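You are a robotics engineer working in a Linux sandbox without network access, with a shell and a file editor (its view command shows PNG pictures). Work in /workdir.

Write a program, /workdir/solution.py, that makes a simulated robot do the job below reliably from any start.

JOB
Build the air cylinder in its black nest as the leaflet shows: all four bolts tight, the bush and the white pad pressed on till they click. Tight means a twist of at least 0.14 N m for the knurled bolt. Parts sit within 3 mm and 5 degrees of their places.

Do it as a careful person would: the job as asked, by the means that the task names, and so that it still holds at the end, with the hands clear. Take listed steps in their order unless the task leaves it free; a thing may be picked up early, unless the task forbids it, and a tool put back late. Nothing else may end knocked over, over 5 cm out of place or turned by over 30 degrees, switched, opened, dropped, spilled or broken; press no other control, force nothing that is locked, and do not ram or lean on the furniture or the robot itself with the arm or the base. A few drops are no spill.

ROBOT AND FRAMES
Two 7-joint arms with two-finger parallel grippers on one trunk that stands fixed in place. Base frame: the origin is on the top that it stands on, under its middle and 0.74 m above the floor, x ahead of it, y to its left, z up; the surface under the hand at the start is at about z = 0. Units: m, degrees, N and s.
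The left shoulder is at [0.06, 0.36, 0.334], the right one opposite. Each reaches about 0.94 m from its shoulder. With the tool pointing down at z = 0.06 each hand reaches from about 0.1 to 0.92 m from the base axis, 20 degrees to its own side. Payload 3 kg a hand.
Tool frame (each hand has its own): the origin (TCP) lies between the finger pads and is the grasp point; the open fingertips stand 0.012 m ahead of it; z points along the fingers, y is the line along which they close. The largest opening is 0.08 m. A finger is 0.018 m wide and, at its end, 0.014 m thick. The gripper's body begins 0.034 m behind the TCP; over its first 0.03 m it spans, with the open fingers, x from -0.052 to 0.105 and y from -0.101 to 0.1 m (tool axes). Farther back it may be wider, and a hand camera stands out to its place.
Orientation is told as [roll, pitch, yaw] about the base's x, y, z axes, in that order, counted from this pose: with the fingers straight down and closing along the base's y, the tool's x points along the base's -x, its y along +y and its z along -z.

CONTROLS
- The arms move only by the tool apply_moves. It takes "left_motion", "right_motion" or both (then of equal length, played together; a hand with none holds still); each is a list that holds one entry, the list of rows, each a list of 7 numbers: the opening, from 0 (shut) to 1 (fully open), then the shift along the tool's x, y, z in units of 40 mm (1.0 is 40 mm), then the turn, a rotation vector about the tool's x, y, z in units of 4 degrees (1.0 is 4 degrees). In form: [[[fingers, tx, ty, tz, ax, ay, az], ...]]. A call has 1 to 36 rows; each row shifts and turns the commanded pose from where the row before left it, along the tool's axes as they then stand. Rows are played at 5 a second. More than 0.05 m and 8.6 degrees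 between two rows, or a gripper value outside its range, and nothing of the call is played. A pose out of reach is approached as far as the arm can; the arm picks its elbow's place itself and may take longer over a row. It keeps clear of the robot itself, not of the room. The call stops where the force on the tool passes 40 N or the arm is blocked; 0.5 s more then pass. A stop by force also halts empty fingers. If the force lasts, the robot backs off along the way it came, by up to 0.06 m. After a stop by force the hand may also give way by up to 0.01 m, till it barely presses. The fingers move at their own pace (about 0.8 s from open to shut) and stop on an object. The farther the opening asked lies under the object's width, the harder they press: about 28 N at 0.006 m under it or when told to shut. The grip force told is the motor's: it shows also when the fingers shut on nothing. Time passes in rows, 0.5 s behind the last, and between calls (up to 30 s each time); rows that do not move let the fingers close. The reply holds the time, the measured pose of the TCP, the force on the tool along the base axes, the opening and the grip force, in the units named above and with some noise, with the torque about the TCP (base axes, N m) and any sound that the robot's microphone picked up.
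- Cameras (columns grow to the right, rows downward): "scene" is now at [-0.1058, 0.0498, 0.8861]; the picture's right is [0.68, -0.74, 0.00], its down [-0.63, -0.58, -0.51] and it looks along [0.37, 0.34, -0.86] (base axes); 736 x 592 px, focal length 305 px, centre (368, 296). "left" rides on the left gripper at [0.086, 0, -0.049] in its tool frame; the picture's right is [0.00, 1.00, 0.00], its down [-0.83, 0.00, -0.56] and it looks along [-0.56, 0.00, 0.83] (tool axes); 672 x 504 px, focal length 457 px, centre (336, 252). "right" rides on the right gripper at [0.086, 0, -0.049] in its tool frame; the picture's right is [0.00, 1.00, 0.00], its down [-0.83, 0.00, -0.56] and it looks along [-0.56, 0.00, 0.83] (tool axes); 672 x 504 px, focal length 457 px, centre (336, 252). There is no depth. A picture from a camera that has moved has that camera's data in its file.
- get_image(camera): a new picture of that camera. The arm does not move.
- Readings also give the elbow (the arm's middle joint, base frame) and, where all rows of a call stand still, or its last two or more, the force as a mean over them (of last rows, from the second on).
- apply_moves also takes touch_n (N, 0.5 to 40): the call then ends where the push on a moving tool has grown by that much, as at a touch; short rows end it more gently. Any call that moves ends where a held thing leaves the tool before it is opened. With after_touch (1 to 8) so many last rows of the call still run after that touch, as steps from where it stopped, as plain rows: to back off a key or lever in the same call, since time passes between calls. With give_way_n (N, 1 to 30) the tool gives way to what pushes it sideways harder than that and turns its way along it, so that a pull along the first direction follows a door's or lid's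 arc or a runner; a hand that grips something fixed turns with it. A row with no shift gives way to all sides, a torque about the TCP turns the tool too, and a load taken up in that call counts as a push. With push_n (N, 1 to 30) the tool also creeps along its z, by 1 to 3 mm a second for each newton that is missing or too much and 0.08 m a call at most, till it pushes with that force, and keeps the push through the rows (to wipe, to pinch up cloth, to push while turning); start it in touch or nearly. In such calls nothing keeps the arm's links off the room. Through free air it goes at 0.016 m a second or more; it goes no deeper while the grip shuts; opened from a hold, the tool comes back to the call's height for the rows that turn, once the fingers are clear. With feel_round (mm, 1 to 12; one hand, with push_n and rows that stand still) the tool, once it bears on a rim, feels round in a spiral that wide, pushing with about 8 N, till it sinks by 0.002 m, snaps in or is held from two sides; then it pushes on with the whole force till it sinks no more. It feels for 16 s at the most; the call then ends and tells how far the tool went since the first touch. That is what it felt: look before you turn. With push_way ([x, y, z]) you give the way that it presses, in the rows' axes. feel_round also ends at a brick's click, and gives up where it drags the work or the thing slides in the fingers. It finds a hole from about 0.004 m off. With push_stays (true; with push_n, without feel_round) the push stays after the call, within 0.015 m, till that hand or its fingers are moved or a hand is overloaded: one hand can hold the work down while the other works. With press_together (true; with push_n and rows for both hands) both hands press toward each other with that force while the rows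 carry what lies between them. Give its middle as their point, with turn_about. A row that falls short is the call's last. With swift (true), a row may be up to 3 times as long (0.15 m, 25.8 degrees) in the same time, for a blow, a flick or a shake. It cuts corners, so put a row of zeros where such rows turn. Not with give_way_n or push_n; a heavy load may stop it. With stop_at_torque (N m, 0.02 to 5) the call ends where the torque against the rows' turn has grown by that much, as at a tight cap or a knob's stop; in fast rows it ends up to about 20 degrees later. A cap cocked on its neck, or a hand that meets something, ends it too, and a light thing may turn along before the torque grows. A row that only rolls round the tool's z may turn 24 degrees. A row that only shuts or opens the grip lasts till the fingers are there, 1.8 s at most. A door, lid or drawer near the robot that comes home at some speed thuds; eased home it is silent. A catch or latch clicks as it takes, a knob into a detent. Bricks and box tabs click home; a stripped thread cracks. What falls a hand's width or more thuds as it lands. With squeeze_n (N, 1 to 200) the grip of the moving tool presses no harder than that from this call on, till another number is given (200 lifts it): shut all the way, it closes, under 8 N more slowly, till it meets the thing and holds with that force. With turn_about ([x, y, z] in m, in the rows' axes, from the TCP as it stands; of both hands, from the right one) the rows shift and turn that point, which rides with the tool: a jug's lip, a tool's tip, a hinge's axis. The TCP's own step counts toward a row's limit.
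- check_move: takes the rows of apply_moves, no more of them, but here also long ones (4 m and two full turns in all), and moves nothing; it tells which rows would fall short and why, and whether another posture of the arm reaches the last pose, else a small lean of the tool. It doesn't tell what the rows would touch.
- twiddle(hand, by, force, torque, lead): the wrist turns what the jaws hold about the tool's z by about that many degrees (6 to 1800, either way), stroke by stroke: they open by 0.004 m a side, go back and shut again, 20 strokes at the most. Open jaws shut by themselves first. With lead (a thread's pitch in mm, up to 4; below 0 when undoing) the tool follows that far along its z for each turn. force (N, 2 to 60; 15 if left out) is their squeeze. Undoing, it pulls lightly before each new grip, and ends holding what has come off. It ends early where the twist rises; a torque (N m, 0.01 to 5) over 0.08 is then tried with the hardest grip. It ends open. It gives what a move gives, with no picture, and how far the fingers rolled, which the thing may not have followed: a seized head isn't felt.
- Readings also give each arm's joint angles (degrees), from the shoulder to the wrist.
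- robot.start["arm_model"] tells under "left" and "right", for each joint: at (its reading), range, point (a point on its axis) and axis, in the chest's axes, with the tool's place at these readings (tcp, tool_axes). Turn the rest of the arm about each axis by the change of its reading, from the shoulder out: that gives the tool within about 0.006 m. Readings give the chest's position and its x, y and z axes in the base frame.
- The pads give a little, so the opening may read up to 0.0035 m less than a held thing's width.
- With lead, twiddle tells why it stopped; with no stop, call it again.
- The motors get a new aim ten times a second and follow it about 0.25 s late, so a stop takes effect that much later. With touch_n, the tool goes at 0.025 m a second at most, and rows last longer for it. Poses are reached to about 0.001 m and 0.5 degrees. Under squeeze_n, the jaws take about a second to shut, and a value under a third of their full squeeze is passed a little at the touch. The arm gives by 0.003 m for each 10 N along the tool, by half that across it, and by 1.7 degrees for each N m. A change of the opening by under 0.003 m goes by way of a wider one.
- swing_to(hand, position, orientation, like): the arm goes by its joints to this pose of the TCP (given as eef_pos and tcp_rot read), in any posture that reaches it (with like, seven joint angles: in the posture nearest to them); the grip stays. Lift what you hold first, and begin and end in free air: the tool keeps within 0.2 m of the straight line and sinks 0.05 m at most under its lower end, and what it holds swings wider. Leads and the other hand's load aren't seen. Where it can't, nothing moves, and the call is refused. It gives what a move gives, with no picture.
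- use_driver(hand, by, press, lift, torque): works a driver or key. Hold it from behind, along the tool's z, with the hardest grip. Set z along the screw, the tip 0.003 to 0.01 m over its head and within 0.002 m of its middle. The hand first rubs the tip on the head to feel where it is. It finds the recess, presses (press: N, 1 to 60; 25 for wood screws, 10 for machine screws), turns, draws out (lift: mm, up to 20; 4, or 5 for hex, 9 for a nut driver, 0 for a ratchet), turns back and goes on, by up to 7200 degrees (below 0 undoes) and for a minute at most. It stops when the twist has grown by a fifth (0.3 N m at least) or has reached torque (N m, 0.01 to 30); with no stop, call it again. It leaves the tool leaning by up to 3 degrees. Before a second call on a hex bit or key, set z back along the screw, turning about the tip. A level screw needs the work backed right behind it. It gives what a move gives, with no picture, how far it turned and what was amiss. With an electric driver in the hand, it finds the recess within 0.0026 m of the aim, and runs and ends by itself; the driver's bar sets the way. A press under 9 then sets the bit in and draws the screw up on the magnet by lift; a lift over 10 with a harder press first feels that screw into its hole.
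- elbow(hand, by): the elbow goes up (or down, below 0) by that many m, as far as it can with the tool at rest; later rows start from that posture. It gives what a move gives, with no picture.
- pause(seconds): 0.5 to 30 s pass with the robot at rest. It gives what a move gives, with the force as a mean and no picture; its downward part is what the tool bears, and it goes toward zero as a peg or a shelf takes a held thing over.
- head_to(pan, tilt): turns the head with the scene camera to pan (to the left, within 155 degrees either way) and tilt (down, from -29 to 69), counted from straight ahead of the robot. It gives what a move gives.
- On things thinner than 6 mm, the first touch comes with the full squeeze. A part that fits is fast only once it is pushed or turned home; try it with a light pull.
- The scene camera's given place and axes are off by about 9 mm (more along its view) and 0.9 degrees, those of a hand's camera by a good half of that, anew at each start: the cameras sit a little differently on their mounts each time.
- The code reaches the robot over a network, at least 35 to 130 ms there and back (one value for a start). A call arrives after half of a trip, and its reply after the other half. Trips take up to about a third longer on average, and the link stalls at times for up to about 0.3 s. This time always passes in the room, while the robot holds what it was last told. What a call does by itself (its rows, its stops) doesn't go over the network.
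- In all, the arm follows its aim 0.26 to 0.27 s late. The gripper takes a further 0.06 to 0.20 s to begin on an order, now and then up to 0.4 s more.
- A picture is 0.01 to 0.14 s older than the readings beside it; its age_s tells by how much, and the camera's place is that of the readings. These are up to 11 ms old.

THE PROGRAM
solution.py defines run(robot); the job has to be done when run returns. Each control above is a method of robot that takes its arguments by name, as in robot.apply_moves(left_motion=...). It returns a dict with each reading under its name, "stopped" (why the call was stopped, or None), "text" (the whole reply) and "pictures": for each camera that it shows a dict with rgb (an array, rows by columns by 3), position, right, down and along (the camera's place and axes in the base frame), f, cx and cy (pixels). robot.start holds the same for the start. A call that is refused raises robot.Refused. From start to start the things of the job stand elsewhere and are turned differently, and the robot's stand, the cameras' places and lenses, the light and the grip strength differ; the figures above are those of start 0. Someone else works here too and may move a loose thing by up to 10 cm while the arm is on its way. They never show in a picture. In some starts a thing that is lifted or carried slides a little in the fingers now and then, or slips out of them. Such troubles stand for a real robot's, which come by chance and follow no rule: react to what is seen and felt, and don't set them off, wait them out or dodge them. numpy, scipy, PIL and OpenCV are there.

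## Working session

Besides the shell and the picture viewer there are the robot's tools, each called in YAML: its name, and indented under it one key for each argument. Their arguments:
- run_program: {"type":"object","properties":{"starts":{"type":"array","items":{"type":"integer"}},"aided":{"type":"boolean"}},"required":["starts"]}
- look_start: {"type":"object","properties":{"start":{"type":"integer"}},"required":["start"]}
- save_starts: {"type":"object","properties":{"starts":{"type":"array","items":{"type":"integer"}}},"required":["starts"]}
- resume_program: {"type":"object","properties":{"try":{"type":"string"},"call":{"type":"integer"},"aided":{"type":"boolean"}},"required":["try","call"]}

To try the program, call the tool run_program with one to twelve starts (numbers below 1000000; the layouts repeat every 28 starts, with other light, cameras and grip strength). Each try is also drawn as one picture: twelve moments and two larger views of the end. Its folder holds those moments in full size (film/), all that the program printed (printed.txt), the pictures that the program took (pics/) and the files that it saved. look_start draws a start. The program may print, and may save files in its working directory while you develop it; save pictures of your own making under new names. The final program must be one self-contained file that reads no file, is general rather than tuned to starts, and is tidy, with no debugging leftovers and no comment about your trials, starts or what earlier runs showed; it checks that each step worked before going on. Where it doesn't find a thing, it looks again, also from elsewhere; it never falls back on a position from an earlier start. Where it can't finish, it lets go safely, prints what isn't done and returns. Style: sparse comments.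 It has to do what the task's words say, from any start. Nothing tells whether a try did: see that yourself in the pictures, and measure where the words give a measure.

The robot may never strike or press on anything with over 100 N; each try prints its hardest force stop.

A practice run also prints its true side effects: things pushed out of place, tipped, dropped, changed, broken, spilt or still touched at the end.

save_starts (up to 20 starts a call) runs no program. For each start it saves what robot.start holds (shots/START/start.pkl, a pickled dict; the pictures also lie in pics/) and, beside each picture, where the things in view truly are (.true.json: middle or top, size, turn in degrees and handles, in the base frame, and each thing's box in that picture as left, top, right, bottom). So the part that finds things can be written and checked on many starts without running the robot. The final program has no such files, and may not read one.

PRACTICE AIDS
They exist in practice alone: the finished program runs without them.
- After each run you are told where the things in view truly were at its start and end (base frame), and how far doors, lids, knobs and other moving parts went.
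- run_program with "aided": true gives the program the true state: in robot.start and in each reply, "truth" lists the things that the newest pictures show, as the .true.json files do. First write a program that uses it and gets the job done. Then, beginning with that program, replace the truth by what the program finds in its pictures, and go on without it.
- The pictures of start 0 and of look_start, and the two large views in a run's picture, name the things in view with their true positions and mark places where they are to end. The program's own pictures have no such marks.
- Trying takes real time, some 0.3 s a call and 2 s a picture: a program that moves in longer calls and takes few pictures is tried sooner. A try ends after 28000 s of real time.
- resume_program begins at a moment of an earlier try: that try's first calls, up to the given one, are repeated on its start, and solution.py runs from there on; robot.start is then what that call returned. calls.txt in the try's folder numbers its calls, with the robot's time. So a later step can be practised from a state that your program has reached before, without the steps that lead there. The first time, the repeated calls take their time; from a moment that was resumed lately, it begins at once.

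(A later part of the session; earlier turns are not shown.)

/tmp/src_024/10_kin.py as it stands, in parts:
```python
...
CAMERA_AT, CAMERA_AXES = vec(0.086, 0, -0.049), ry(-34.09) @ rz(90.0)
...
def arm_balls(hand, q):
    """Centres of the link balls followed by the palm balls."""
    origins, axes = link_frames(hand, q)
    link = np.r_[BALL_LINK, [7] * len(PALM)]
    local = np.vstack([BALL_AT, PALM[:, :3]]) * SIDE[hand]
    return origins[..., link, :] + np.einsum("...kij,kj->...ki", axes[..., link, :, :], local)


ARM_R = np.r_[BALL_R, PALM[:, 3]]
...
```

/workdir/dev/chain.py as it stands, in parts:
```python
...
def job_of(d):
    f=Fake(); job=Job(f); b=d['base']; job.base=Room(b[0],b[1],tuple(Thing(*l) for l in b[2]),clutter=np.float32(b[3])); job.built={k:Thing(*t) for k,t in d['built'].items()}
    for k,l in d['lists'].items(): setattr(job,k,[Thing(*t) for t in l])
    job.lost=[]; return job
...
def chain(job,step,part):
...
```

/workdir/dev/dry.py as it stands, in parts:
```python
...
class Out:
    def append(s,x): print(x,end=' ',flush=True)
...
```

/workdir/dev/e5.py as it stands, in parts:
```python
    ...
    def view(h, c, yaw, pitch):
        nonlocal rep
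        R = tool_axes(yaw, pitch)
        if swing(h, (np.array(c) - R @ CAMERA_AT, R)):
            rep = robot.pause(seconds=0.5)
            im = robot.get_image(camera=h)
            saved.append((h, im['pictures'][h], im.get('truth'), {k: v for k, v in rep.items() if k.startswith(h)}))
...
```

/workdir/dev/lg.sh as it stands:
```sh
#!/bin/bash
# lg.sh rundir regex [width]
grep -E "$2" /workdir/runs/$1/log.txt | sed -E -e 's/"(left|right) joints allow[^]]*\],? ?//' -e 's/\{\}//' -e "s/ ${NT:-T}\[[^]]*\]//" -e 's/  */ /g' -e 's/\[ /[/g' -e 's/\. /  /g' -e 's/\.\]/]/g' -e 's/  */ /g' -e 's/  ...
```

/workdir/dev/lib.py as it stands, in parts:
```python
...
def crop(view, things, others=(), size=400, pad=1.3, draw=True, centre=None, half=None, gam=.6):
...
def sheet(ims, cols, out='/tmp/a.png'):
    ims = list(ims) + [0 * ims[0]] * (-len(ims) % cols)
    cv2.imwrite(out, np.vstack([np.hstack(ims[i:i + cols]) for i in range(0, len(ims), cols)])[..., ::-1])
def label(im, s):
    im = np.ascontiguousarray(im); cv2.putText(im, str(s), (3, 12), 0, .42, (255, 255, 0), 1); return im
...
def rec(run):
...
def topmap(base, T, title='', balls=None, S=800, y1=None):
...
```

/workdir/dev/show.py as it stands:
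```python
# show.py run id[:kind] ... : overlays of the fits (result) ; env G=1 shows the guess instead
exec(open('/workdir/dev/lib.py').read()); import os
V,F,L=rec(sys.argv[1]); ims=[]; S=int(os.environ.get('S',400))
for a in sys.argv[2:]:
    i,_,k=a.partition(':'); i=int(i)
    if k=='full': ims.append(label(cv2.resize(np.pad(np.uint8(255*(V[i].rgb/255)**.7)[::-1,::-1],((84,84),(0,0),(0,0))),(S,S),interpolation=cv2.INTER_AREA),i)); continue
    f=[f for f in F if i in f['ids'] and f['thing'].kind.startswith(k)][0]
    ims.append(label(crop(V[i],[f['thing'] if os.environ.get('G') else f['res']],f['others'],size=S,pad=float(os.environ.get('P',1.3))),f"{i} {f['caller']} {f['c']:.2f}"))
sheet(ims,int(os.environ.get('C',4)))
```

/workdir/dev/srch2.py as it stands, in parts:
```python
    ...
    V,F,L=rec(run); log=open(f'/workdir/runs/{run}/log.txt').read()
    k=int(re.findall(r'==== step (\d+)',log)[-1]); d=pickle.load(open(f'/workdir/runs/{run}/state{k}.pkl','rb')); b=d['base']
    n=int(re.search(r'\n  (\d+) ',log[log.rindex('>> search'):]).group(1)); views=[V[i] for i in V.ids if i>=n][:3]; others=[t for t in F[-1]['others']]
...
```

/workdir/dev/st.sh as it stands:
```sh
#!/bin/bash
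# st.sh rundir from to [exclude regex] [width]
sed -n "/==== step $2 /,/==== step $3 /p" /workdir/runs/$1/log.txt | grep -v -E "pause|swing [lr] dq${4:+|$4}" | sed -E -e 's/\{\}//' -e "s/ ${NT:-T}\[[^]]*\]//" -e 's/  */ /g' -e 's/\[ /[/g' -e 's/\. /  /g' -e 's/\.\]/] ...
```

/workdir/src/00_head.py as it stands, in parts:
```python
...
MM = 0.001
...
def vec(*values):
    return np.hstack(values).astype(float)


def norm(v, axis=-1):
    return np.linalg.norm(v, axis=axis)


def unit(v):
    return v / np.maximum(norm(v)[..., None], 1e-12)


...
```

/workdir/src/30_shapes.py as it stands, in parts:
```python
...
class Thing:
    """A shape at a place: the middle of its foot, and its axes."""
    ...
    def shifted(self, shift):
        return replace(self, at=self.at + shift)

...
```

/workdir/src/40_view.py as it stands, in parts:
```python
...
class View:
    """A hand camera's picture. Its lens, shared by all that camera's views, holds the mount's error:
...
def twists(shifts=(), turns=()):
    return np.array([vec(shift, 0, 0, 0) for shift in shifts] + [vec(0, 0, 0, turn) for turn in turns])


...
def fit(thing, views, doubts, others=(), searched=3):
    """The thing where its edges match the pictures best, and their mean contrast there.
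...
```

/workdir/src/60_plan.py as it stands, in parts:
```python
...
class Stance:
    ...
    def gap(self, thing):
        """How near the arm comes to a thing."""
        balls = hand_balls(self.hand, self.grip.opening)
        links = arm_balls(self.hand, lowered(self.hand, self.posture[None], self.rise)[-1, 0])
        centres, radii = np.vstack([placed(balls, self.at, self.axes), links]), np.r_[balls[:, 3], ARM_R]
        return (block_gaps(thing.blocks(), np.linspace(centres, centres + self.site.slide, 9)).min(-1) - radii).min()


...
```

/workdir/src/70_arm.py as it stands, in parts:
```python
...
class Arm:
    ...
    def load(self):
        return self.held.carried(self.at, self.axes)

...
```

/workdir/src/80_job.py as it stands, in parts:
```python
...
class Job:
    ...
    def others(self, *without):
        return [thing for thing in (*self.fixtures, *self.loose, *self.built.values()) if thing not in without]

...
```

View /tmp/a.png

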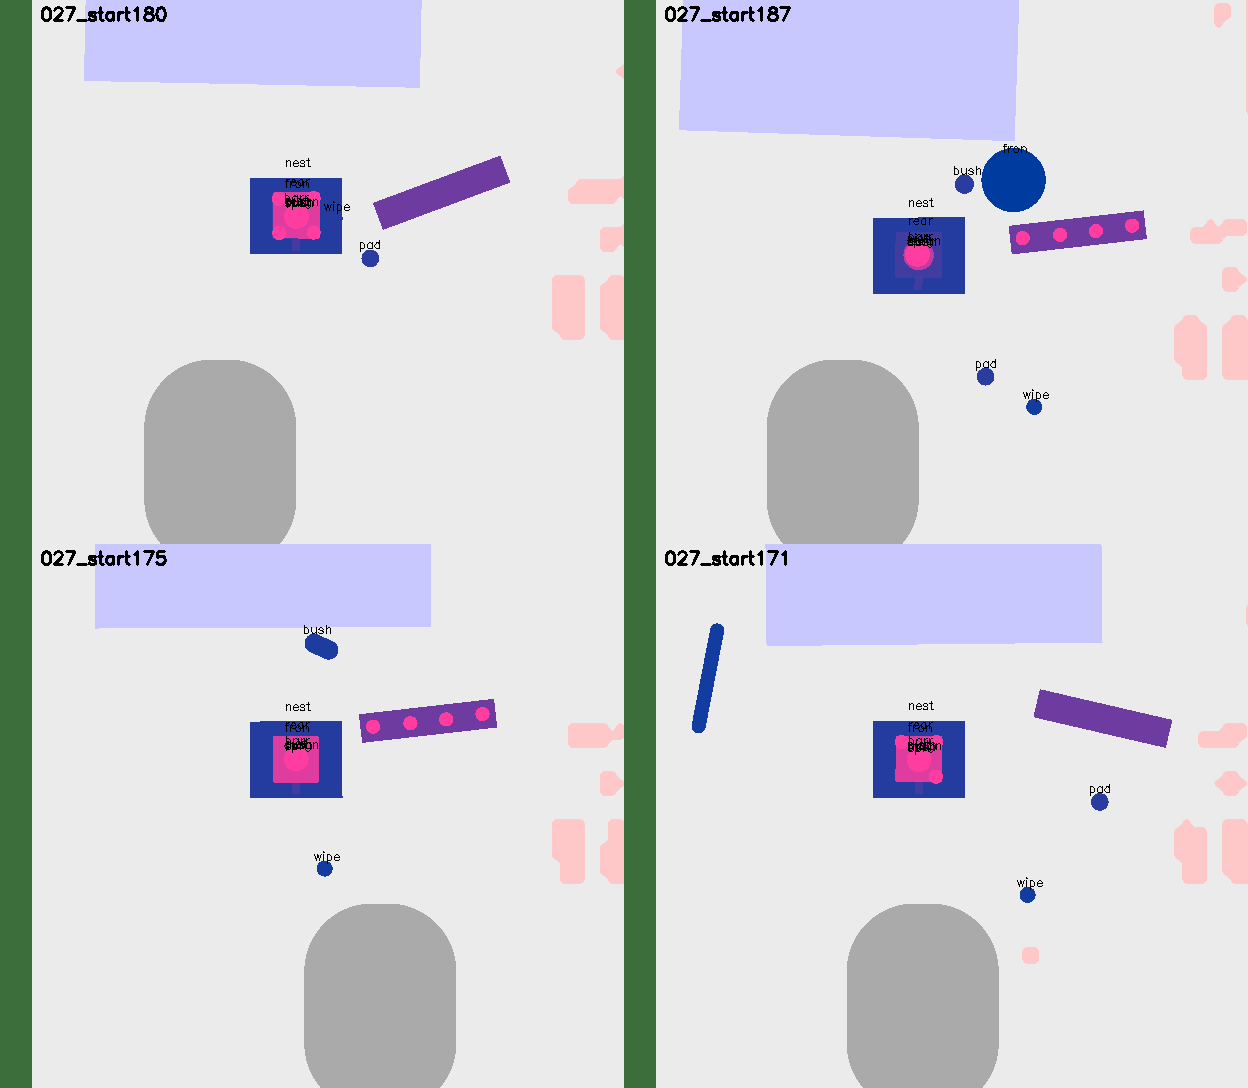

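```bash
cd /workdir && dev/lg.sh 027_start187 "." 190 | grep -v -E "pause|swing| err " | awk '{a[NR]=$0} /TROUBLE in find_hole/&&!d{d=1; for(i=NR;i>0;i--) if(a[i]~/>> set_down/){for(j=i-6;j<i+10;j++)print a[j]; break}}'; echo; dev/lg.sh 027_start182 "." 190 | grep -v -E "pause|swing| err " | grep -B16 -m1 "does not go in"; echo;  Q=1 dev/lg.sh 027_start177 "." 230 | grep -B4 -m1 "cannot get where"
```

```text
 633 991s apply r o0 d[14.2 11.9 -22.6] -> [432.1 97.7 123] [27.8 29 -12.8] F[-0.1 0.8 -0.3] w17.3 
fit fit_held [635] bolt [390.2 165.2 35.8] yaw -27.6 lean [19.5 -32.4] moved [-2.8 0.9 2.2] c 0.55 
fit fit_held [635] bolt [390.2 165.1 35.9] yaw -27.6 lean [19.4 -32.4] moved [-2.8 0.8 2.4] c 0.56 
fit fit_held [635] bolt [390.2 165.1 35.9] yaw -27.6 lean [19.4 -32.4] moved [-2.8 0.8 2.4] c 0.56 
fit locate [635] bush [400.1 143.1 0] yaw -0.0 moved [-8.2 4 0] c 0.20 
 636 999s apply r o0 d[21 17.6 -33.5] -> [432.4 98 166.4] [27.8 29 -12.8] F[0.3 0.7 -0.8] w17.3 
>> set_down stance bolt right rise 70 [298.1 133.5 124.1] [-0.6 -2.2 90] q[63 10 1 129 0 39 -26] cost 0.2 held [4.7 0.5 56.9]
fit fit_held [643] bolt [299.2 131.8 74.2] yaw 89.8 lean [-0.5 -0.7] moved [0.8 0.9 -1.8] c 0.48 
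fit fit_held [643] bolt [299.2 132.1 73.5] yaw 89.8 lean [-0.5 -0.4] moved [0.8 1.2 -2.5] c 0.49 
fit fit_held [643] bolt [299.1 136 73.9] yaw 89.8 lean [-0.4 -2.8] moved [0.7 5 -2.1] c 0.47 
 644 1006s apply r o0 d[-0.5 -0.1 0] -> [298.3 133.5 193.8] [-0.4 -1.5 89.8] F[0.5 -0.5 -0.7] w16.6 
 645 1007s apply r touch_n: 4.0 o0 d[0.4 0.1 15.2] -> [298.2 133.5 179.3] [-0.5 -1.6 89.8] F[0.1 0.3 -0.6] w16.6 
>> find_hole 
 646 1009s apply r touch_n: 2.5 o0 d[0.3 0 10] -> [298.4 133.8 176.8] [-0.4 -1.5 89.8] F[-0.6 0 0.4] w16.6 TOUCH 
 647 1009s apply r o0 d[-0.1 -0 -2.1] -> [298.4 133.7 178.8] [-0.5 -1.5 89.8] F[0.7 0.6 -0.1] w16.6 
 648 1010s apply r o0 d[-0.2 -2.6 0] -> [300.6 133.8 178.5] [-0.4 -1.5 89.8] F[-0.2 -0.4 -0.4] w16.6 

 228 339s apply r touch_n: 5.0 o0 d[-0.1 0.1 31.2] -> [329.7 264.5 52] [-0.1 0.2 22.6] F[0.7 1.1 0.3] w24.9 
fit fit_held [230] cushion ring [329.4 264.2 38] yaw 22.7 lean [-0 -0.2] moved [-0.3 -0.1 0.2] c 0.54 TRUE [329 264 43] z[0.038, 0.048] yaw 13.0 tilt 1
fit fit_held [230] cushion ring [328 263.6 39] yaw 22.7 lean [0.9 0.1] moved [-1.7 -0.6 1.2] c 0.64 TRUE [329 264 43] z[0.038, 0.048] yaw 13.0 tilt 1
fit fit_held [230] cushion ring [328 263.6 39.1] yaw 22.7 lean [0.9 0.1] moved [-1.7 -0.7 1.2] c 0.64 TRUE [329 264 43] z[0.038, 0.048] yaw 13.0 tilt 1
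fit locate [230] rear head [330.2 265.1 8] yaw -0.0 moved [-0.2 -0.5 -0] c 0.44 TRUE [322 265 20] z[0.008, 0.032] yaw -90.0 tilt 0
 231 341s apply r o0 d[-1.2 -0.4 -0] -> [331.4 265 52.3] [-0.1 -0.9 22.6] F[-0.3 0.3 -0.3] w24.9 
 232 342s apply r touch_n: 5.0 o0 d[0.1 0 5.1] -> [331 265.5 47] [-0.1 -0.9 22.6] F[0 -0.1 -0.5] w24.9 
 233 343s apply r touch_n: 6.0 o0 d[0.1 0 5] -> [332.4 265.7 44.4] [0 -0.8 22.6] F[-1 -1.2 4.1] w24.9 
fit fit_held [235] cushion ring [331 265.1 31.4] yaw 22.8 lean [0 -0.6] moved [-0 0 0.1] c 0.69 TRUE [332 265 35] z[0.03, 0.041] yaw 13.0 tilt 2
fit fit_held [235] cushion ring [331 265.1 31.4] yaw 22.8 lean [-0.1 -0.6] moved [-0.1 0 0.1] c 0.69 TRUE [332 265 35] z[0.03, 0.041] yaw 13.0 tilt 2
fit fit_held [235] cushion ring [331 265.1 31.4] yaw 22.8 lean [-0.1 -0.6] moved [-0.1 0 0.1] c 0.69 TRUE [332 265 35] z[0.03, 0.041] yaw 13.0 tilt 2
 236 356s apply r push_n: 10.0, feel_round: 3.0 o0 d[0 0 0] -> [328.7 258.6 44.6] [-0.2 -1 23.4] F[6.9 -5.5 10.3] w24.9 {the right tool went since the first touch: [-0.0037, -0.0072, 0.0001]
 237 356s apply r touch_n: 6.0 o0 d[0 0 2.7] -> [328.8 259.1 44.5] [0 -0.9 23.5] F[4.8 -5.7 12.8] w24.9 
fit fit_held [239] cushion ring [327.3 258.5 31.2] yaw 23.7 lean [-0.3 -0.8] moved [0 0 0.1] c 0.67 TRUE [328 259 35] z[0.03, 0.041] yaw 14.0 tilt 2
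fit fit_held [239] cushion ring [327.5 258.6 31.1] yaw 23.7 lean [-0.6 -0.9] moved [0.2 0.1 -0] c 0.68 TRUE [328 259 35] z[0.03, 0.041] yaw 14.0 tilt 2
fit fit_held [239] cushion ring [327.5 258.6 31.1] yaw 23.7 lean [-0.6 -0.9] moved [0.2 0.1 -0] c 0.68 TRUE [328 259 35] z[0.03, 0.041] yaw 14.0 tilt 2
!! TROUBLE in put the cushion ring does not go in

 815 1074s apply r o32 d[-0.1 -0 -0] -> [439.6 349.8 34.8] [-0.2 17.9 -142.7] F[-0.3 0.3 0.8] w32.3 q[61 64 2 67 -16 34 -143] 
 err [0.9 -0.4 0.1] [0.1 0.2 -0.1]
 816 1075s apply r touch_n: 4.0 o32 d[-6 0 18.5] -> [440.8 355.4 37.1] [-0.8 18.8 -142.9] F[-0.4 -0.5 0.1] w32.3 q[61 64 2 66 -16 33 -143] stopped in row 1 (right hand): the arm was blocked (forearm on something outside); the comm
 err [2.1 5.2 21.9] [1.1 -0.2 -0.1]
!! TROUBLE in take the right arm cannot get where it should
```

```bash
cd /workdir && cat > /tmp/t.py <<'E'
exec(open('/workdir/dev/chain.py').read())
V,F,L=rec('027_start187'); a=V[643].rgb
last=None
for i in V.ids:
    for t in V.raw[i][6] or []:
        if 'block' in t['name'] or 'stand' in t['name']:
            s=(t['name'],t['centre'],t['yaw'],t['tilt'])
            if s!=last: print(i,s)
            last=s
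print([i for i in V.ids if 560<i<800 and not V.raw[i][6]])
import re
log=open('/workdir/runs/027_start177/log.txt').read(); k=int(re.findall(r'==== step (\d+)',log[:log.index('forearm on')])[-1])
job=job_of(pickle.load(open(f'/workdir/runs/027_start177/state{k}.pkl','rb'))); q=vec(61,64,2,66,-16,33,-143); B=np.c_[arm_balls('right',q),ARM_R]
room=job.room('right'); print(np.c_[B*1000,room.gap(B[:,None,:3],B[:,None,3])*1000][13:33].round())
m=topmap(job.base,job.others(),'177',balls=B,S=700,y1=.5)
V2,F,L=rec('027_start177'); 
sheet([a,cv2.resize(m,(672,504)),V2[814].rgb,cv2.resize(cv2.imread(sorted(glob.glob('/workdir/runs/027_start177/film/*'))[-2])[...,::-1],(672,504))],2)
E
OMP_NUM_THREADS=1 python /tmp/t.py; grep -h -o "the arm was blocked ([a-z ]*)" runs/02[4-7]*/log.txt | sort | uniq -c; ls runs/027_start177
```

```text
10 ('bolt block', [0.308, 0.067, 0.028], -84.0, 0)
496 ('bolt block', [0.308, 0.066, 0.028], -84.0, 0)
[562, 566, 572, 583, 586, 590, 595, 599, 605, 611, 617, 623, 629, 635, 643, 704, 765]
[[ 158. -161.  429.   57.  162.]
 [ 151.  -99.  416.   53.  130.]
 [ 195.  -69.  399.   56.  136.]
 [ 160.  -50.  400.   55.  117.]
 [ 230.  -88.  398.   56.  115.]
 [ 266. -107.  397.   55.  102.]
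 [ 276.  -56.  401.   53.  128.]
 [ 270.    7.  404.   57.  164.]
 [ 280.   49.  384.   60.  180.]
 [ 296.   80.  356.   58.  187.]
 [ 272.  119.  323.   48.  153.]
 [ 253.  157.  291.   32.  136.]
 [ 255.  188.  263.   32.  128.]
 [ 265.  217.  237.   36.   65.]
 [ 294.  255.  200.   51.    4.]
 [ 334.  242.  208.   52.   10.]
 [ 371.  230.  215.   52.   19.]
 [ 382.  272.  227.   48.   38.]
 [ 383.  304.  275.   48.  185.]
 [ 397.  315.  225.   48.   43.]]
      1 the arm was blocked (forearm on something outside)
calls.txt
film
film.png
log.txt
pics
printed.txt
rec.pkl
solution.py
state0.pkl
state1.pkl
state10.pkl
state11.pkl
state12.pkl
state13.pkl
state2.pkl
state3.pkl
state4.pkl
state5.pkl
state6.pkl
state7.pkl
state8.pkl
state9.pkl
```

View /tmp/a.png

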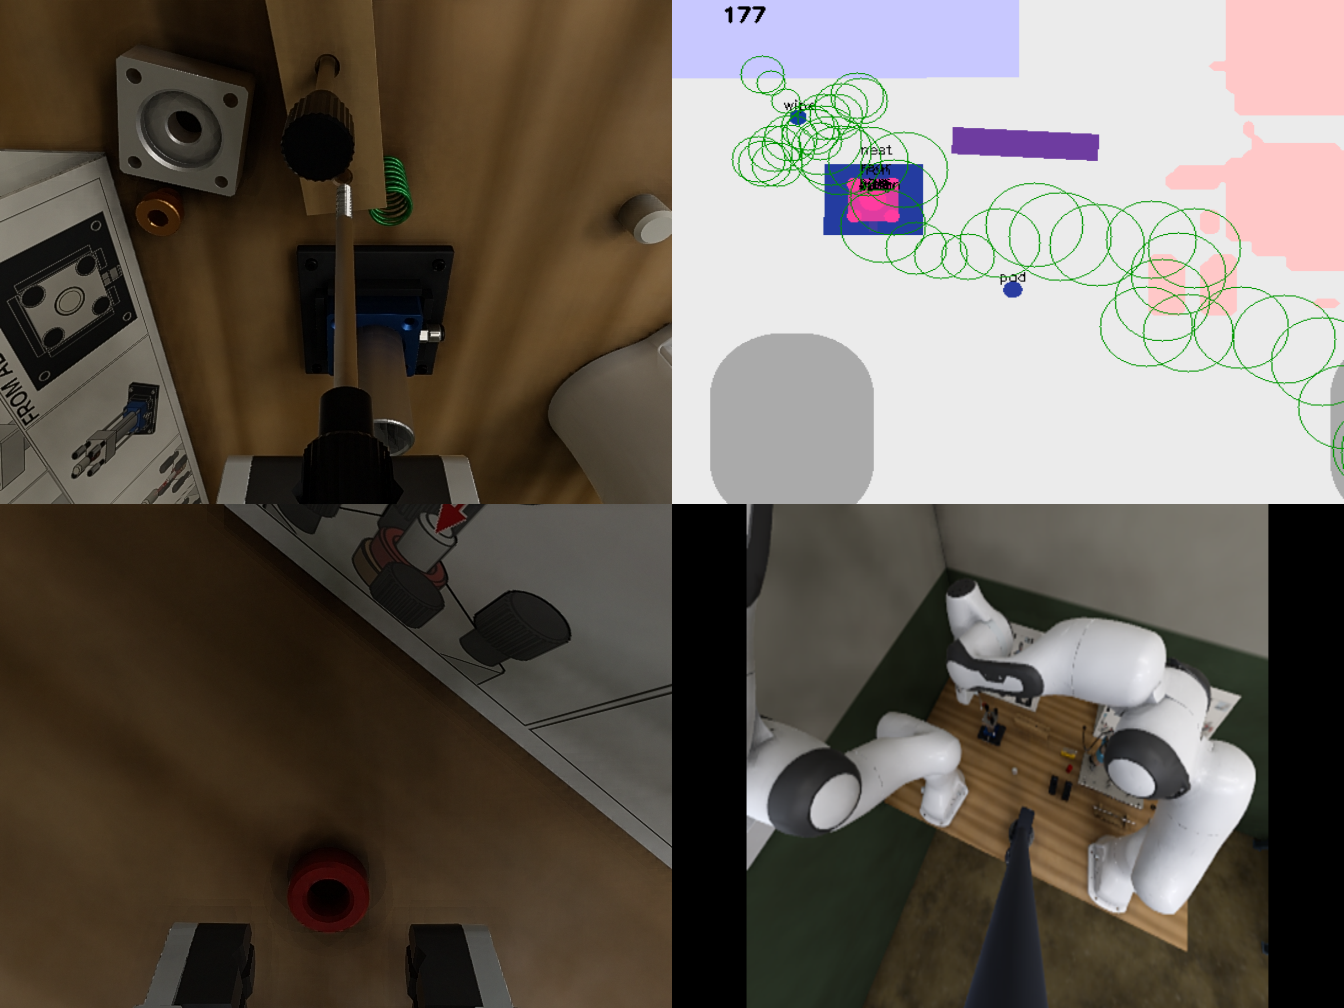

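```bash
cd /workdir && dev/lg.sh 027_start187 "^  (6[4-9][0-9]|70[0-9]) .*touch_n" 130 | cut -d'>' -f2 | head -24; dev/lg.sh 027_start187 "fit locate.*bolt|>> take stance bolt|fit_held \[(704|765)" 170 | head -12; python dev/show.py 027_start187 643 704 765 >/dev/null
```

```text
 [298.2 133.5 179.3] [-0.5 -1.6 89.8] F[0.1 0.3 -0.6] w16.6 
 [298.4 133.8 176.8] [-0.4 -1.5 89.8] F[-0.6 0 0.4] w16.6 TOUCH 
 [300.6 134.1 176.7] [-0.5 -1.6 89.8] F[-0.5 -0.1 0.6] w16.6 TOUCH 
 [299.7 131.7 176.9] [-0.4 -1.6 89.8] F[0.4 -1 0.1] w16.6 TOUCH 
 [296.7 132.3 176.8] [-0.4 -1.6 89.8] F[-0.7 0.3 0.7] w16.6 TOUCH 
 [295.1 133.9 176.6] [-0.4 -1.5 89.8] F[-0.1 0.4 0.5] w16.6 TOUCH 
 [297 137 176.7] [-0.5 -1.5 89.8] F[0.9 -0.4 -0.4] w16.6 TOUCH 
 [299.7 135.9 176.8] [-0.4 -1.6 89.8] F[0.1 0.5 -0.2] w16.6 TOUCH 
 [304 133.9 176.6] [-0.4 -1.6 89.8] F[-0.5 0.4 1.1] w16.6 TOUCH 
 [302.4 131.4 176.9] [-0.5 -1.6 89.8] F[0.9 0.3 -0.5] w16.6 TOUCH 
 [301.1 129.7 176.8] [-0.4 -1.6 89.8] F[0.3 -0.4 -0.4] w16.6 TOUCH 
 [298 128 176.8] [-0.4 -1.5 89.8] F[-0.7 0.6 1.2] w16.6 TOUCH 
 [295.7 129.7 176.7] [-0.4 -1.6 89.8] F[0.5 -0.4 0.4] w16.6 TOUCH 
 [293.2 131.2 176.8] [-0.4 -1.6 89.8] F[-0.2 1 1.3] w16.6 TOUCH 
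 [292.3 134 176.6] [-0.4 -1.5 89.8] F[0.6 1.1 -0.1] w16.6 TOUCH 
 [294.4 136.9 176.8] [-0.4 -1.5 89.8] F[0.8 0.1 -0.3] w16.6 TOUCH 
 [295.2 139.1 176.6] [-0.4 -1.6 89.8] F[-0.1 -0.1 -0.1] w16.6 TOUCH 
 [297.5 139.1 176.5] [-0.4 -1.6 89.8] F[0.1 -0.7 1] w16.6 TOUCH 
 [301.1 138.8 176.6] [-0.4 -1.5 89.8] F[0.5 -0.4 0.4] w16.6 TOUCH 
 [303.7 137 176.6] [-0.5 -1.6 89.8] F[0.1 0.3 -0.2] w16.6 TOUCH 
 [303.5 136.7 193.8] [-0.4 -1.5 89.8] F[-0.5 -0.9 -0.2] w16.6 
 [298.1 134.1 178.9] [-0.2 -2 89.8] F[0.1 -0.1 -1.2] w16.6 
 [298.1 134.1 176.6] [-0.2 -2 89.8] F[-0.3 0.1 0] w16.6 TOUCH 
>> take stance bolt right rise 70 [301.6 135.1 126] [0 0 90] q[64 11 0 126 -0 43 -26] cost 0.2 held [0 0 59]
fit locate [595] bolt [298 131.2 6] yaw -0.0 moved [-3.5 -3.9 0] c 0.28 
fit locate [599] bolt [298.2 130.9 6] yaw -0.0 moved [0.1 -0.3 0] c 0.37 
fit fit_held [704] bolt [298.6 130.2 75.7] yaw 89.8 lean [-0.1 0.5] moved [-0.3 -1 -0.2] c 0.45 
fit fit_held [704] bolt [298.6 127.4 75.2] yaw 89.8 lean [-0.1 2.6] moved [-0.3 -3.9 -0.7] c 0.48 
fit fit_held [704] bolt [298.5 128.6 75.2] yaw 89.8 lean [-0.1 1.8] moved [-0.3 -2.6 -0.7] c 0.48 
fit fit_held [765] bolt [298.1 127.1 76.9] yaw 89.8 lean [0.2 1.9] moved [-0.1 -3.6 0.2] c 0.47 
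fit fit_held [765] bolt [298 130 76.3] yaw 89.8 lean [0.2 0.6] moved [-0.2 -0.7 -0.4] c 0.46 
fit fit_held [765] bolt [298.1 127 76.4] yaw 89.8 lean [0.2 2.3] moved [-0.1 -3.7 -0.3] c 0.48 
fit locate [824] bolt [298.9 132.2 6] yaw 90.0 lean [0 -0] moved [0.7 1.2 0] c 0.38 
>> take stance bolt right rise 70 [298.9 132.2 126] [0 0 90] q[65 10 -1 127 0 43 -26] cost 0.2 held [0 0 59]
fit locate [840] bolt [299.2 132.2 6] yaw 90.0 lean [0 -0] moved [0.3 0 0] c 0.39 
```

View /tmp/a.png

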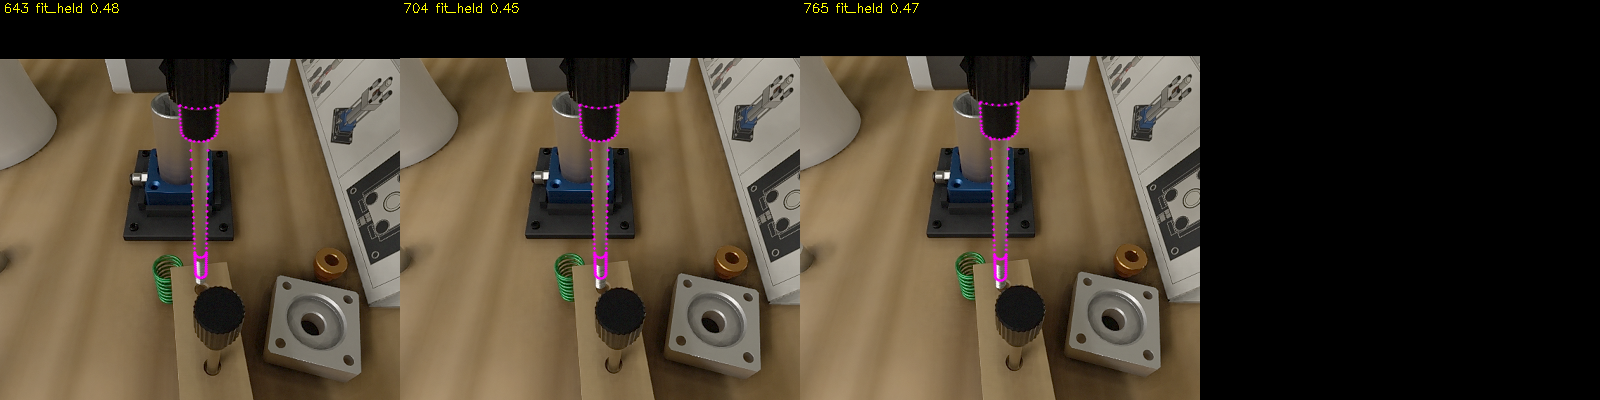

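```bash
cd /workdir && cat > /tmp/t.py <<'E'
exec(open('/workdir/dev/lib.py').read())
import os
n=0; B=[]
for d in sorted(glob.glob('/workdir/runs/02[1-7]*')):
    run=os.path.basename(d)
    if not os.path.exists(d+'/rec.pkl'): continue
    V,F,L=rec(run); prev=None; H=[f for f in F if f['caller']=='fit_held']
    for j,f in enumerate(H):
        if j and H[j-1]['ids']==f['ids']: continue
        a=V.raw[f['ids'][0]]; p=a[2]; tool=np.transpose([p[k] for k in ('right','down','along')])@CAMERA_AXES.T; tcp=p['position']-tool@CAMERA_AT; th=f['thing']
        tr=[t for t in a[6] or [] if t['name'].endswith(th.kind) and norm(vec(t['centre'])-th.middle)<.02]
        if not tr or th.kind=='rear head': continue
        e=(vec(tr[0]['centre'])-th.middle)@tool*1000; n+=1
        if norm(e)>2.6: print(run[4:],f['ids'],th.kind,e.round(1),'tilt',tr[0]['tilt'],round(th.tilt),'fits',[(round(norm(vec(tr[0]['centre'])-g['res'].middle)*1000,1).item(),round(g['c'],2)) for g in H[j:j+3] if g['ids']==f['ids']])
        if th.kind=='bolt': B.append((run,a,(th.kind,th.at,th.axes),[(o.kind,o.at,o.axes) for o in f['others']],(th.kind,f['res'].at,f['res'].axes),tr[0]))
print(n,len(B)); pickle.dump(B,open('/workdir/data/heldbolts.pkl','wb'))
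E
OMP_NUM_THREADS=1 python /tmp/t.py
```

```text
start172 [1136] wiper ring [ 4.   0.7 -2.3] tilt 2 0 fits [(4.7, 0.3), (8.3, 0.34), (8.8, 0.34)]
start172 [1140] wiper ring [ 3.1  0.  -2.3] tilt 2 0 fits [(3.9, 0.33), (4.6, 0.34), (7.6, 0.36)]
start172 [1145] wiper ring [ 4.2  0.3 -1.6] tilt 2 0 fits [(4.5, 0.33), (5.0, 0.34), (8.0, 0.36)]
start172 [1149] wiper ring [ 3.5  0.6 -2.6] tilt 3 1 fits [(4.4, 0.33), (6.0, 0.35), (11.0, 0.34)]
start176 [169] bolt [3.6 1.1 0.7] tilt 4 0 fits [(0.6, 0.43), (0.7, 0.43), (0.6, 0.39)]
start179 [154] bolt [ 4.8 -0.9 -0.9] tilt 5 0 fits [(2.5, 0.43), (2.9, 0.42), (1.4, 0.47)]
start179 [160] bolt [ 2.8 -0.1  0.4] tilt 4 0 fits [(1.9, 0.41), (1.8, 0.4), (0.5, 0.49)]
start179 [166] bolt [2.7 0.2 0.1] tilt 3 0 fits [(1.5, 0.44), (2.6, 0.42), (2.6, 0.42)]
start171 [413] front head [2.4 0.2 4.3] tilt 1 0 fits [(4.9, 0.12), (0.5, 0.69), (0.5, 0.69)]
start175 [788] bolt [-2.8 -0.2 -0.7] tilt 3 0 fits [(0.8, 0.47), (1.1, 0.48), (1.9, 0.48)]
start176 [170] bolt [ 2.6 -0.3  1.4] tilt 42 40 fits [(1.2, 0.44), (2.9, 0.38), (1.8, 0.44)]
start176 [182] bolt [2.  0.  1.9] tilt 41 40 fits [(1.7, 0.52), (1.5, 0.52), (1.5, 0.52)]
start176 [827] wiper ring [ 2.4 -0.2 -1.2] tilt 4 0 fits [(2.7, 0.31), (4.6, 0.37), (3.0, 0.34)]
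start176 [832] wiper ring [ 2.5 -0.3 -1.2] tilt 4 0 fits [(2.8, 0.33), (4.5, 0.36), (2.8, 0.35)]
start177 [602] front head [-1.6 -0.2  3.7] tilt 1 0 fits [(3.8, 0.21), (0.5, 0.55), (0.5, 0.55)]
start181 [1037] bolt [ 3.  -0.3 -1.8] tilt 91 87 fits [(1.1, 0.47), (1.3, 0.47), (2.5, 0.47)]
start181 [1109] wiper ring [ 2.5  0.5 -1.1] tilt 2 1 fits [(2.8, 0.32), (7.7, 0.36), (8.1, 0.36)]
start182 [407] bolt [-1.8 -1.9  0.3] tilt 48 50 fits [(0.9, 0.5), (1.8, 0.52), (2.2, 0.52)]
start182 [413] bolt [-2.   1.6 -0.6] tilt 51 52 fits [(0.5, 0.5), (1.3, 0.52), (1.9, 0.53)]
start182 [483] bolt [-3.7 -0.7  0.4] tilt 35 40 fits [(0.5, 0.53), (0.7, 0.58), (2.4, 0.52)]
499 174
```

```bash
cd /workdir && dev/st.sh 026_start172 12 13 "err" 170 | cut -c1-170 | awk '!/fit_held/||++n%3==1'; python dev/show.py 026_start172 1127 1136 1140 1145 >/dev/null; cat dev/show.py
```

```text
==== step 12 wiper ring after call 1110 real 2804 cpu 125
>> take stance wiper ring right rise 70 [294.8 136.9 13.5] [0 0 90] q[66 24 -1 127 1 29 -26] cost 0.2 held [0 0 9]
 1111 apply r o80 -> [308.7 386.6 178.9] [-0.1 -0.1 105] F[-1.1 -0.4 0.7] w80.1 
fit locate [1117] wiper ring [294.6 136.9 0] yaw -0.0 moved [-0.2 -0.1 0] c 0.35 TRUE [295 137 5] z[0.0, 0.009] yaw -65.0 tilt 0
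 1118 apply r o32 d[0.1 0.2 0] -> [294.8 136.9 83.4] [0 0 90] F[0.1 0.4 0.1] w31.6 
 1119 apply r touch_n: 4.0 o32 d[0 0 50.5] -> [294.4 136.6 32.9] [0 -0.1 90] F[0.9 0.1 0.4] w31.6 
fit locate [1121] wiper ring [294.9 136.5 0] yaw -0.0 moved [0.3 -0.4 0] c 0.30 TRUE [295 137 5] z[0.0, 0.009] yaw -65.0 tilt 0
 1122 apply r o32 d[0.4 -0.3 0] -> [295 135.8 33] [0 0 90] F[0.6 -1.1 -0.7] w31.6 
 1123 apply r touch_n: 4.0 o32 d[0 0 19.5] -> [295.1 136 13.2] [0 0 90] F[0.9 0.9 0] w31.6 
 1124 apply r o0 -> [295.1 135.9 13.5] [0 0 90] F[-0.4 -0.5 -1.1] w19.3 
 1125 apply r o0 d[0 0 -70] -> [294.8 135.7 84.3] [0 -0.1 90] F[-0.1 0.8 0.1] w19.3 
fit fit_held [1127] wiper ring [294.5 136.7 71.6] yaw 90.0 lean [0 -0.1] moved [0.1 0.3 0.4] c 0.24 TRUE [295 137 76] z[0.071, 0.081] yaw -66.0 tilt 2
>> put wiper ring stance wiper ring right rise 47 [330.2 365.3 145.5] [0 0 97.5] q[71 52 -3 60 3 68 -29] cost 0.2 held [0 0 9]
fit fit_held [1136] wiper ring [330.2 370.2 177.2] yaw 97.4 lean [0.3 -0.3] moved [0.1 0 0] c 0.30 TRUE [330 366 184] z[0.179, 0.189] yaw -58.0 tilt 2
fit locate [1136] front head [329.1 365 90] yaw -0.6 moved [-1.1 -0.3 0] c 0.45 TRUE [330 365 101] z[0.09, 0.112] yaw -91.0 tilt 0
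 1137 apply r o0 d[4.8 1.3 0] -> [329.1 360.4 191.8] [0.2 0.1 97.4] F[-0.6 -0.2 0.5] w19.3 
 1138 apply r touch_n: 5.0 o0 d[-0.1 0 25.6] -> [329.8 360.5 166.6] [0.2 0.1 97.4] F[0.5 -0.9 0.4] w19.3 
fit fit_held [1140] wiper ring [329.5 365.1 152.1] yaw 97.4 lean [0.4 -0.3] moved [-0.1 0 -0.1] c 0.33 TRUE [330 362 159] z[0.154, 0.164] yaw -58.0 tilt 2
fit locate [1140] front head [329.9 365.2 90] yaw -1.0 moved [0.8 0.2 0] c 0.48 TRUE [330 365 101] z[0.09, 0.112] yaw -91.0 tilt 0
 1141 apply r o0 d[-0.1 -0.9 0] -> [330.8 360.9 166.6] [0.2 0.1 97.4] F[0 -1.2 0.7] w19.3 
 1142 apply r touch_n: 5.0 o0 d[0 0 3.9] -> [329.8 360.7 163.3] [-0.1 0.5 97.4] F[-0.4 0.2 -0.3] w19.3 
 1143 apply r touch_n: 6.0 o0 d[-0.1 0 16.3] -> [330.4 361.3 156.8] [-0.1 0.5 97.4] F[0.2 0.2 0.8] w19.3 TOUCH 
fit fit_held [1145] wiper ring [329.8 366.2 141.8] yaw 97.3 lean [0.1 0.1] moved [0 0 0] c 0.33 TRUE [330 362 148] z[0.144, 0.153] yaw -58.0 tilt 2
 1146 apply r push_n: 10.0, feel_round: 3.0 o0 -> [329.6 362.4 151.9] [1.1 0 97.5] F[2.6 2.7 8.4] w19.3 {the right tool went since the first touch: [-0.0011, 0.0003, -0.0
 1147 apply r touch_n: 6.0 o0 d[0 0 4.9] -> [329.6 362.8 151.8] [1.2 0 97.5] F[2.1 2.9 13.8] w19.3 
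fit fit_held [1149] wiper ring [328.9 367.6 136.9] yaw 97.5 lean [1.5 -0.3] moved [-0.1 0 0] c 0.33 TRUE [329 364 144] z[0.138, 0.149] yaw -58.0 tilt 3
 1150 apply r push_n: 10.0, feel_round: 3.0 o0 -> [330 364 134.2] [-4.7 -1 97.1] F[-0.9 0.5 1.7] w19.3 stopped in row 5 (right hand): it sank and bears again, or is held 
 1151 apply r touch_n: 6.0 o0 -> [329.9 364 134.2] [-4.7 -1 97.1] F[-1.1 0.3 1.1] w19.3 
 1152 apply r o27 -> [329.9 364.1 134.1] [-4.7 -1 97.1] F[-0.6 0.8 0] w27.2 
>> confirm wiper ring 
 1153 apply r o27 d[-1 -4.8 -58.1] -> [329.9 364 191.7] [-4.7 -1 97.2] F[0 0.4 0.9] w27.2 
 1154 apply r o80 -> [330 364.1 191.6] [-4.7 -1 97.2] F[-0.4 0.5 -0.9] w80.1 
fit locate [1156] wiper ring [329.7 364.7 121] yaw -0.0 moved [-0.3 -0.5 0] c 0.38 TRUE [330 365 126] z[0.121, 0.13] yaw -63.0 tilt 0
==== step 13 pad after call 1156 real 3017 cpu 126
# show.py run id[:kind] ... : overlays of the fits (result) ; env G=1 shows the guess instead
exec(open('/workdir/dev/lib.py').read()); import os
V,F,L=rec(sys.argv[1]); ims=[]; S=int(os.environ.get('S',400))
for a in sys.argv[2:]:
    i,_,k=a.partition(':'); i=int(i)
    if k=='full': ims.append(label(cv2.resize(np.pad(np.uint8(255*(V[i].rgb/255)**.7)[::-1,::-1],((84,84),(0,0),(0,0))),(S,S),interpolation=cv2.INTER_AREA),i)); continue
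    f=[f for f in F if i in f['ids'] and f['thing'].kind.startswith(k)][0]
    ims.append(label(crop(V[i],[f['thing'] if os.environ.get('G') else f['res']],f['others'],size=S,pad=float(os.environ.get('P',1.3))),f"{i} {f['caller']} {f['c']:.2f}"))
sheet(ims,int(os.environ.get('C',4)))
```

```bash
cd /workdir && cat > /tmp/t.py <<'E'
exec(open('/workdir/dev/lib.py').read())
import os
ims=[]; W=[]
for d in sorted(glob.glob('/workdir/runs/0[12]*')):
    run=os.path.basename(d)
    if not os.path.exists(d+'/rec.pkl'): continue
    try: V,F,L=rec(run)
    except Exception: continue
    H=[f for f in F if f['caller']=='fit_held']
    for j,f in enumerate(H):
        if j and H[j-1]['ids']==f['ids']: continue
        a=V.raw[f['ids'][0]]; th=f['thing']
        tr=[t for t in a[6] or [] if t['name'].endswith(th.kind) and norm(vec(t['centre'])-th.middle)<.02]
        if tr: W.append((run,a,(th.kind,th.at,th.axes),[(o.kind,o.at,o.axes) for o in f['others']],(th.kind,f['res'].at,f['res'].axes),tr[0]))
        if tr and th.kind=='wiper ring' and H[j-1]['thing'].kind!=th.kind and run>'021':
            v=V[f['ids'][0]]; t=th.shifted(vec(tr[0]['centre'])-th.middle)
            ims+=[label(crop(v,[t],size=330,draw=False),run),crop(v,[t],size=330)]
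sheet(ims[:16],4)
from collections import Counter
print(Counter(w[2][0] for w in W))
for k in set(w[2][0] for w in W): pickle.dump([w for w in W if w[2][0]==k][-150:],open(f'/workdir/data/held_{k[:4]}.pkl','wb'))
E
OMP_NUM_THREADS=1 python /tmp/t.py
```

```text
Counter({'bolt': 174, 'rear head': 70, 'cushion ring': 51, 'barrel': 49, 'piston': 43, 'magnet ring': 42, 'front head': 34, 'spring': 32, 'bush': 30, 'wiper ring': 24, 'pad': 20})
```

View /tmp/a.png

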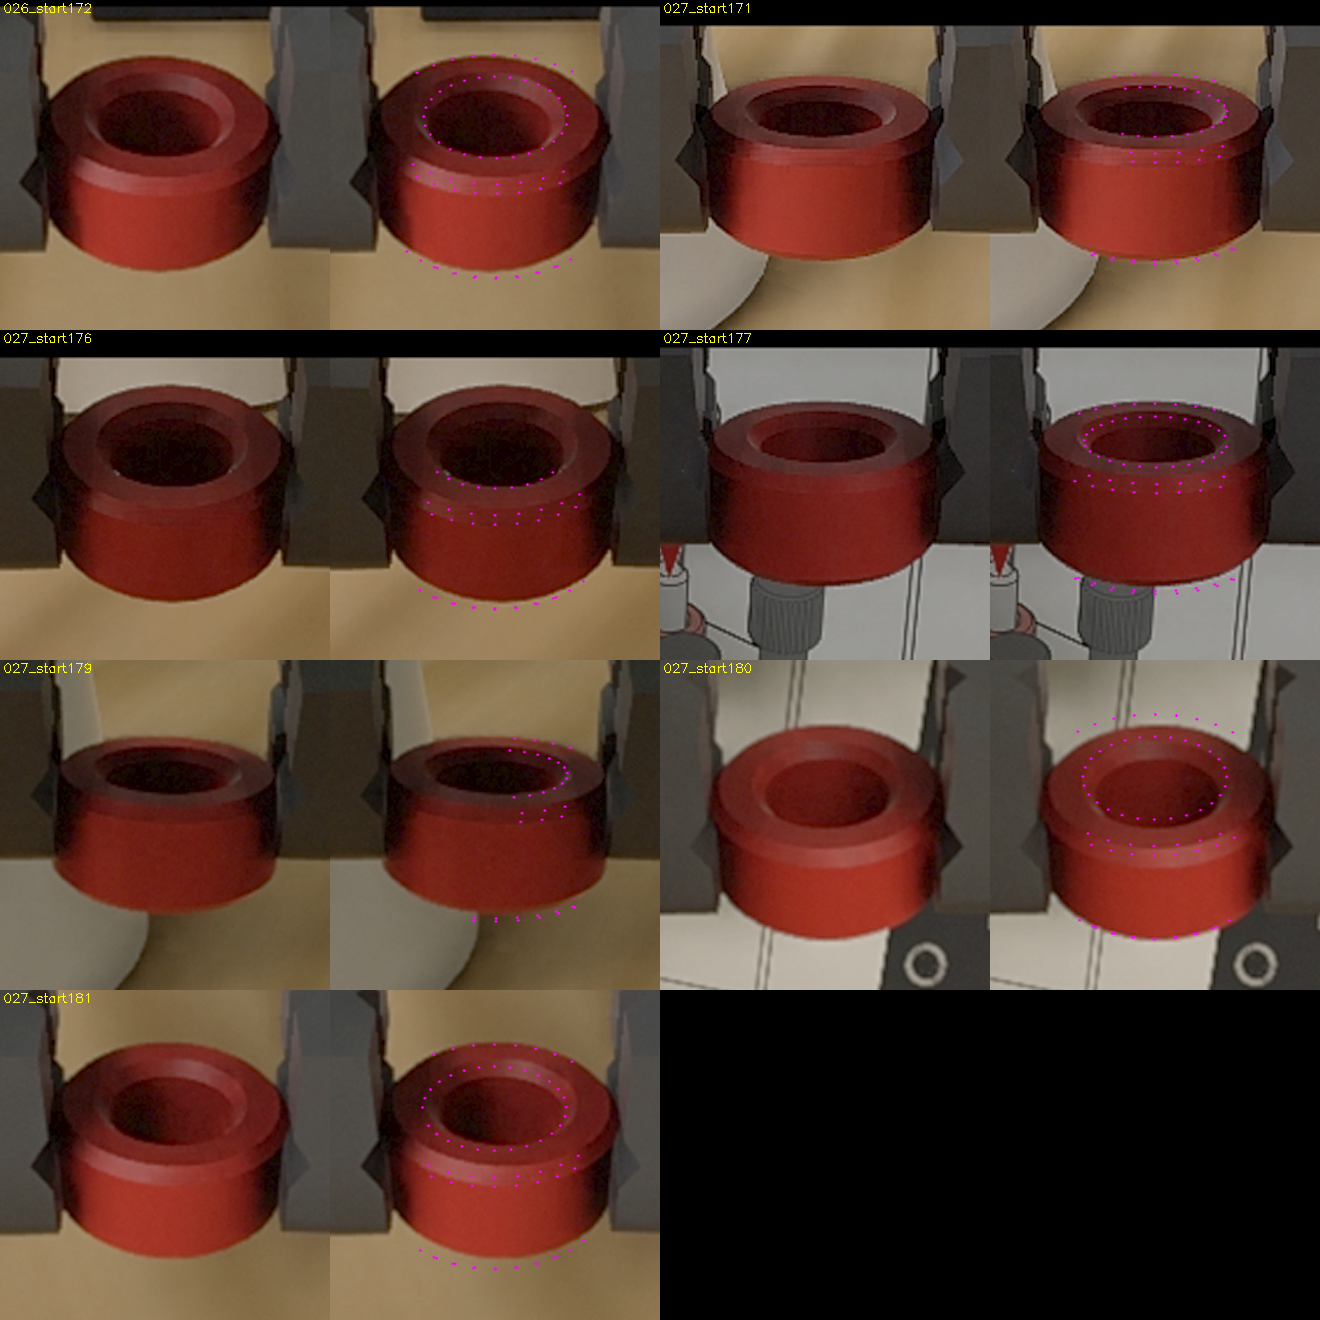

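```bash
cd /workdir && cat > dev/held2.py <<'E'
exec(open('/workdir/dev/lib.py').read())
def held_cases(k,first=False):
    out=[]; last=None
    for run,a,th,others,res,tr in pickle.load(open(f'/workdir/data/held_{k[:4]}.pkl','rb')):
        if first and run==last: continue
        last=run; v=View(dict(a[2],rgb=cv2.imdecode(a[2]['rgb'],1)),a[3],a[4],a[5]); v.id=a[1]; t=Thing(*th); c=vec(tr['centre'])
        yield run,v,t,[Thing(*o) for o in others],c,tr
def hfit(held,view,others,shift,turn):
    x,y,z=view.tool.T; lean={"bolt":2.6,"piston":1.2}.get(held.kind,.4)
    doubts=twists([shift*x,shift*z,0.4*MM*y],[turn*y,lean*x,0.4*z])[[0,3,1,4,2,5]]; doubts[:,:3]+=np.cross(np.radians(doubts[:,3:]),held.middle-view.tcp)
    return fit(held,[view],doubts,others,searched=4)
if __name__=='__main__':
  for k in sys.argv[1:]:
    R=[]
    for run,v,t,o,c,tr in itertools.islice(held_cases(k),0,None,1 if k in('wipe','pad') else 2):
        t=t.shifted(c-t.middle); r=[]
        for sh,tu in (.4*MM,.4),(4*MM,5),(9*MM,16):
            s,con=hfit(t,v,o,sh,tu); r+=[(s.middle-c)@unit(c-v.eye)*1000,con]
        R.append(r)
    print(k,len(R),'mean',np.mean(R,0),'sd',np.std(R,0)[::2],flush=True)
E
(OMP_NUM_THREADS=1 python dev/held2.py cush barr pist magn > /tmp/o1 & OMP_NUM_THREADS=1 python dev/held2.py spri fron bush wipe pad > /tmp/o2; wait; cat /tmp/o1 /tmp/o2)
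```

```text
cush 26 mean [-0.22  0.5  -1.47  0.56 -1.52  0.55] sd [0.1  0.62 0.65]
barr 25 mean [ 0.02  0.52 -0.22  0.55 -0.25  0.53] sd [0.12 0.43 0.44]
pist 22 mean [-0.15  0.51 -0.58  0.51 -0.13  0.5 ] sd [0.17 1.4  2.03]
magn 21 mean [0.   0.38 0.19 0.38 0.2  0.38] sd [0.08 0.52 0.57]
spri 16 mean [-0.01  0.33  1.16  0.41  1.26  0.41] sd [0.06 1.68 2.69]
fron 17 mean [-0.06  0.5  -0.18  0.49  0.17  0.51] sd [0.19 0.42 1.07]
bush 15 mean [0.18 0.45 0.66 0.46 0.62 0.47] sd [0.13 0.53 0.5 ]
wipe 24 mean [0.08 0.29 2.48 0.35 4.22 0.36] sd [0.04 1.32 2.57]
pad 20 mean [-0.21  0.51 -0.56  0.55 -0.56  0.55] sd [0.16 0.44 0.49]
```

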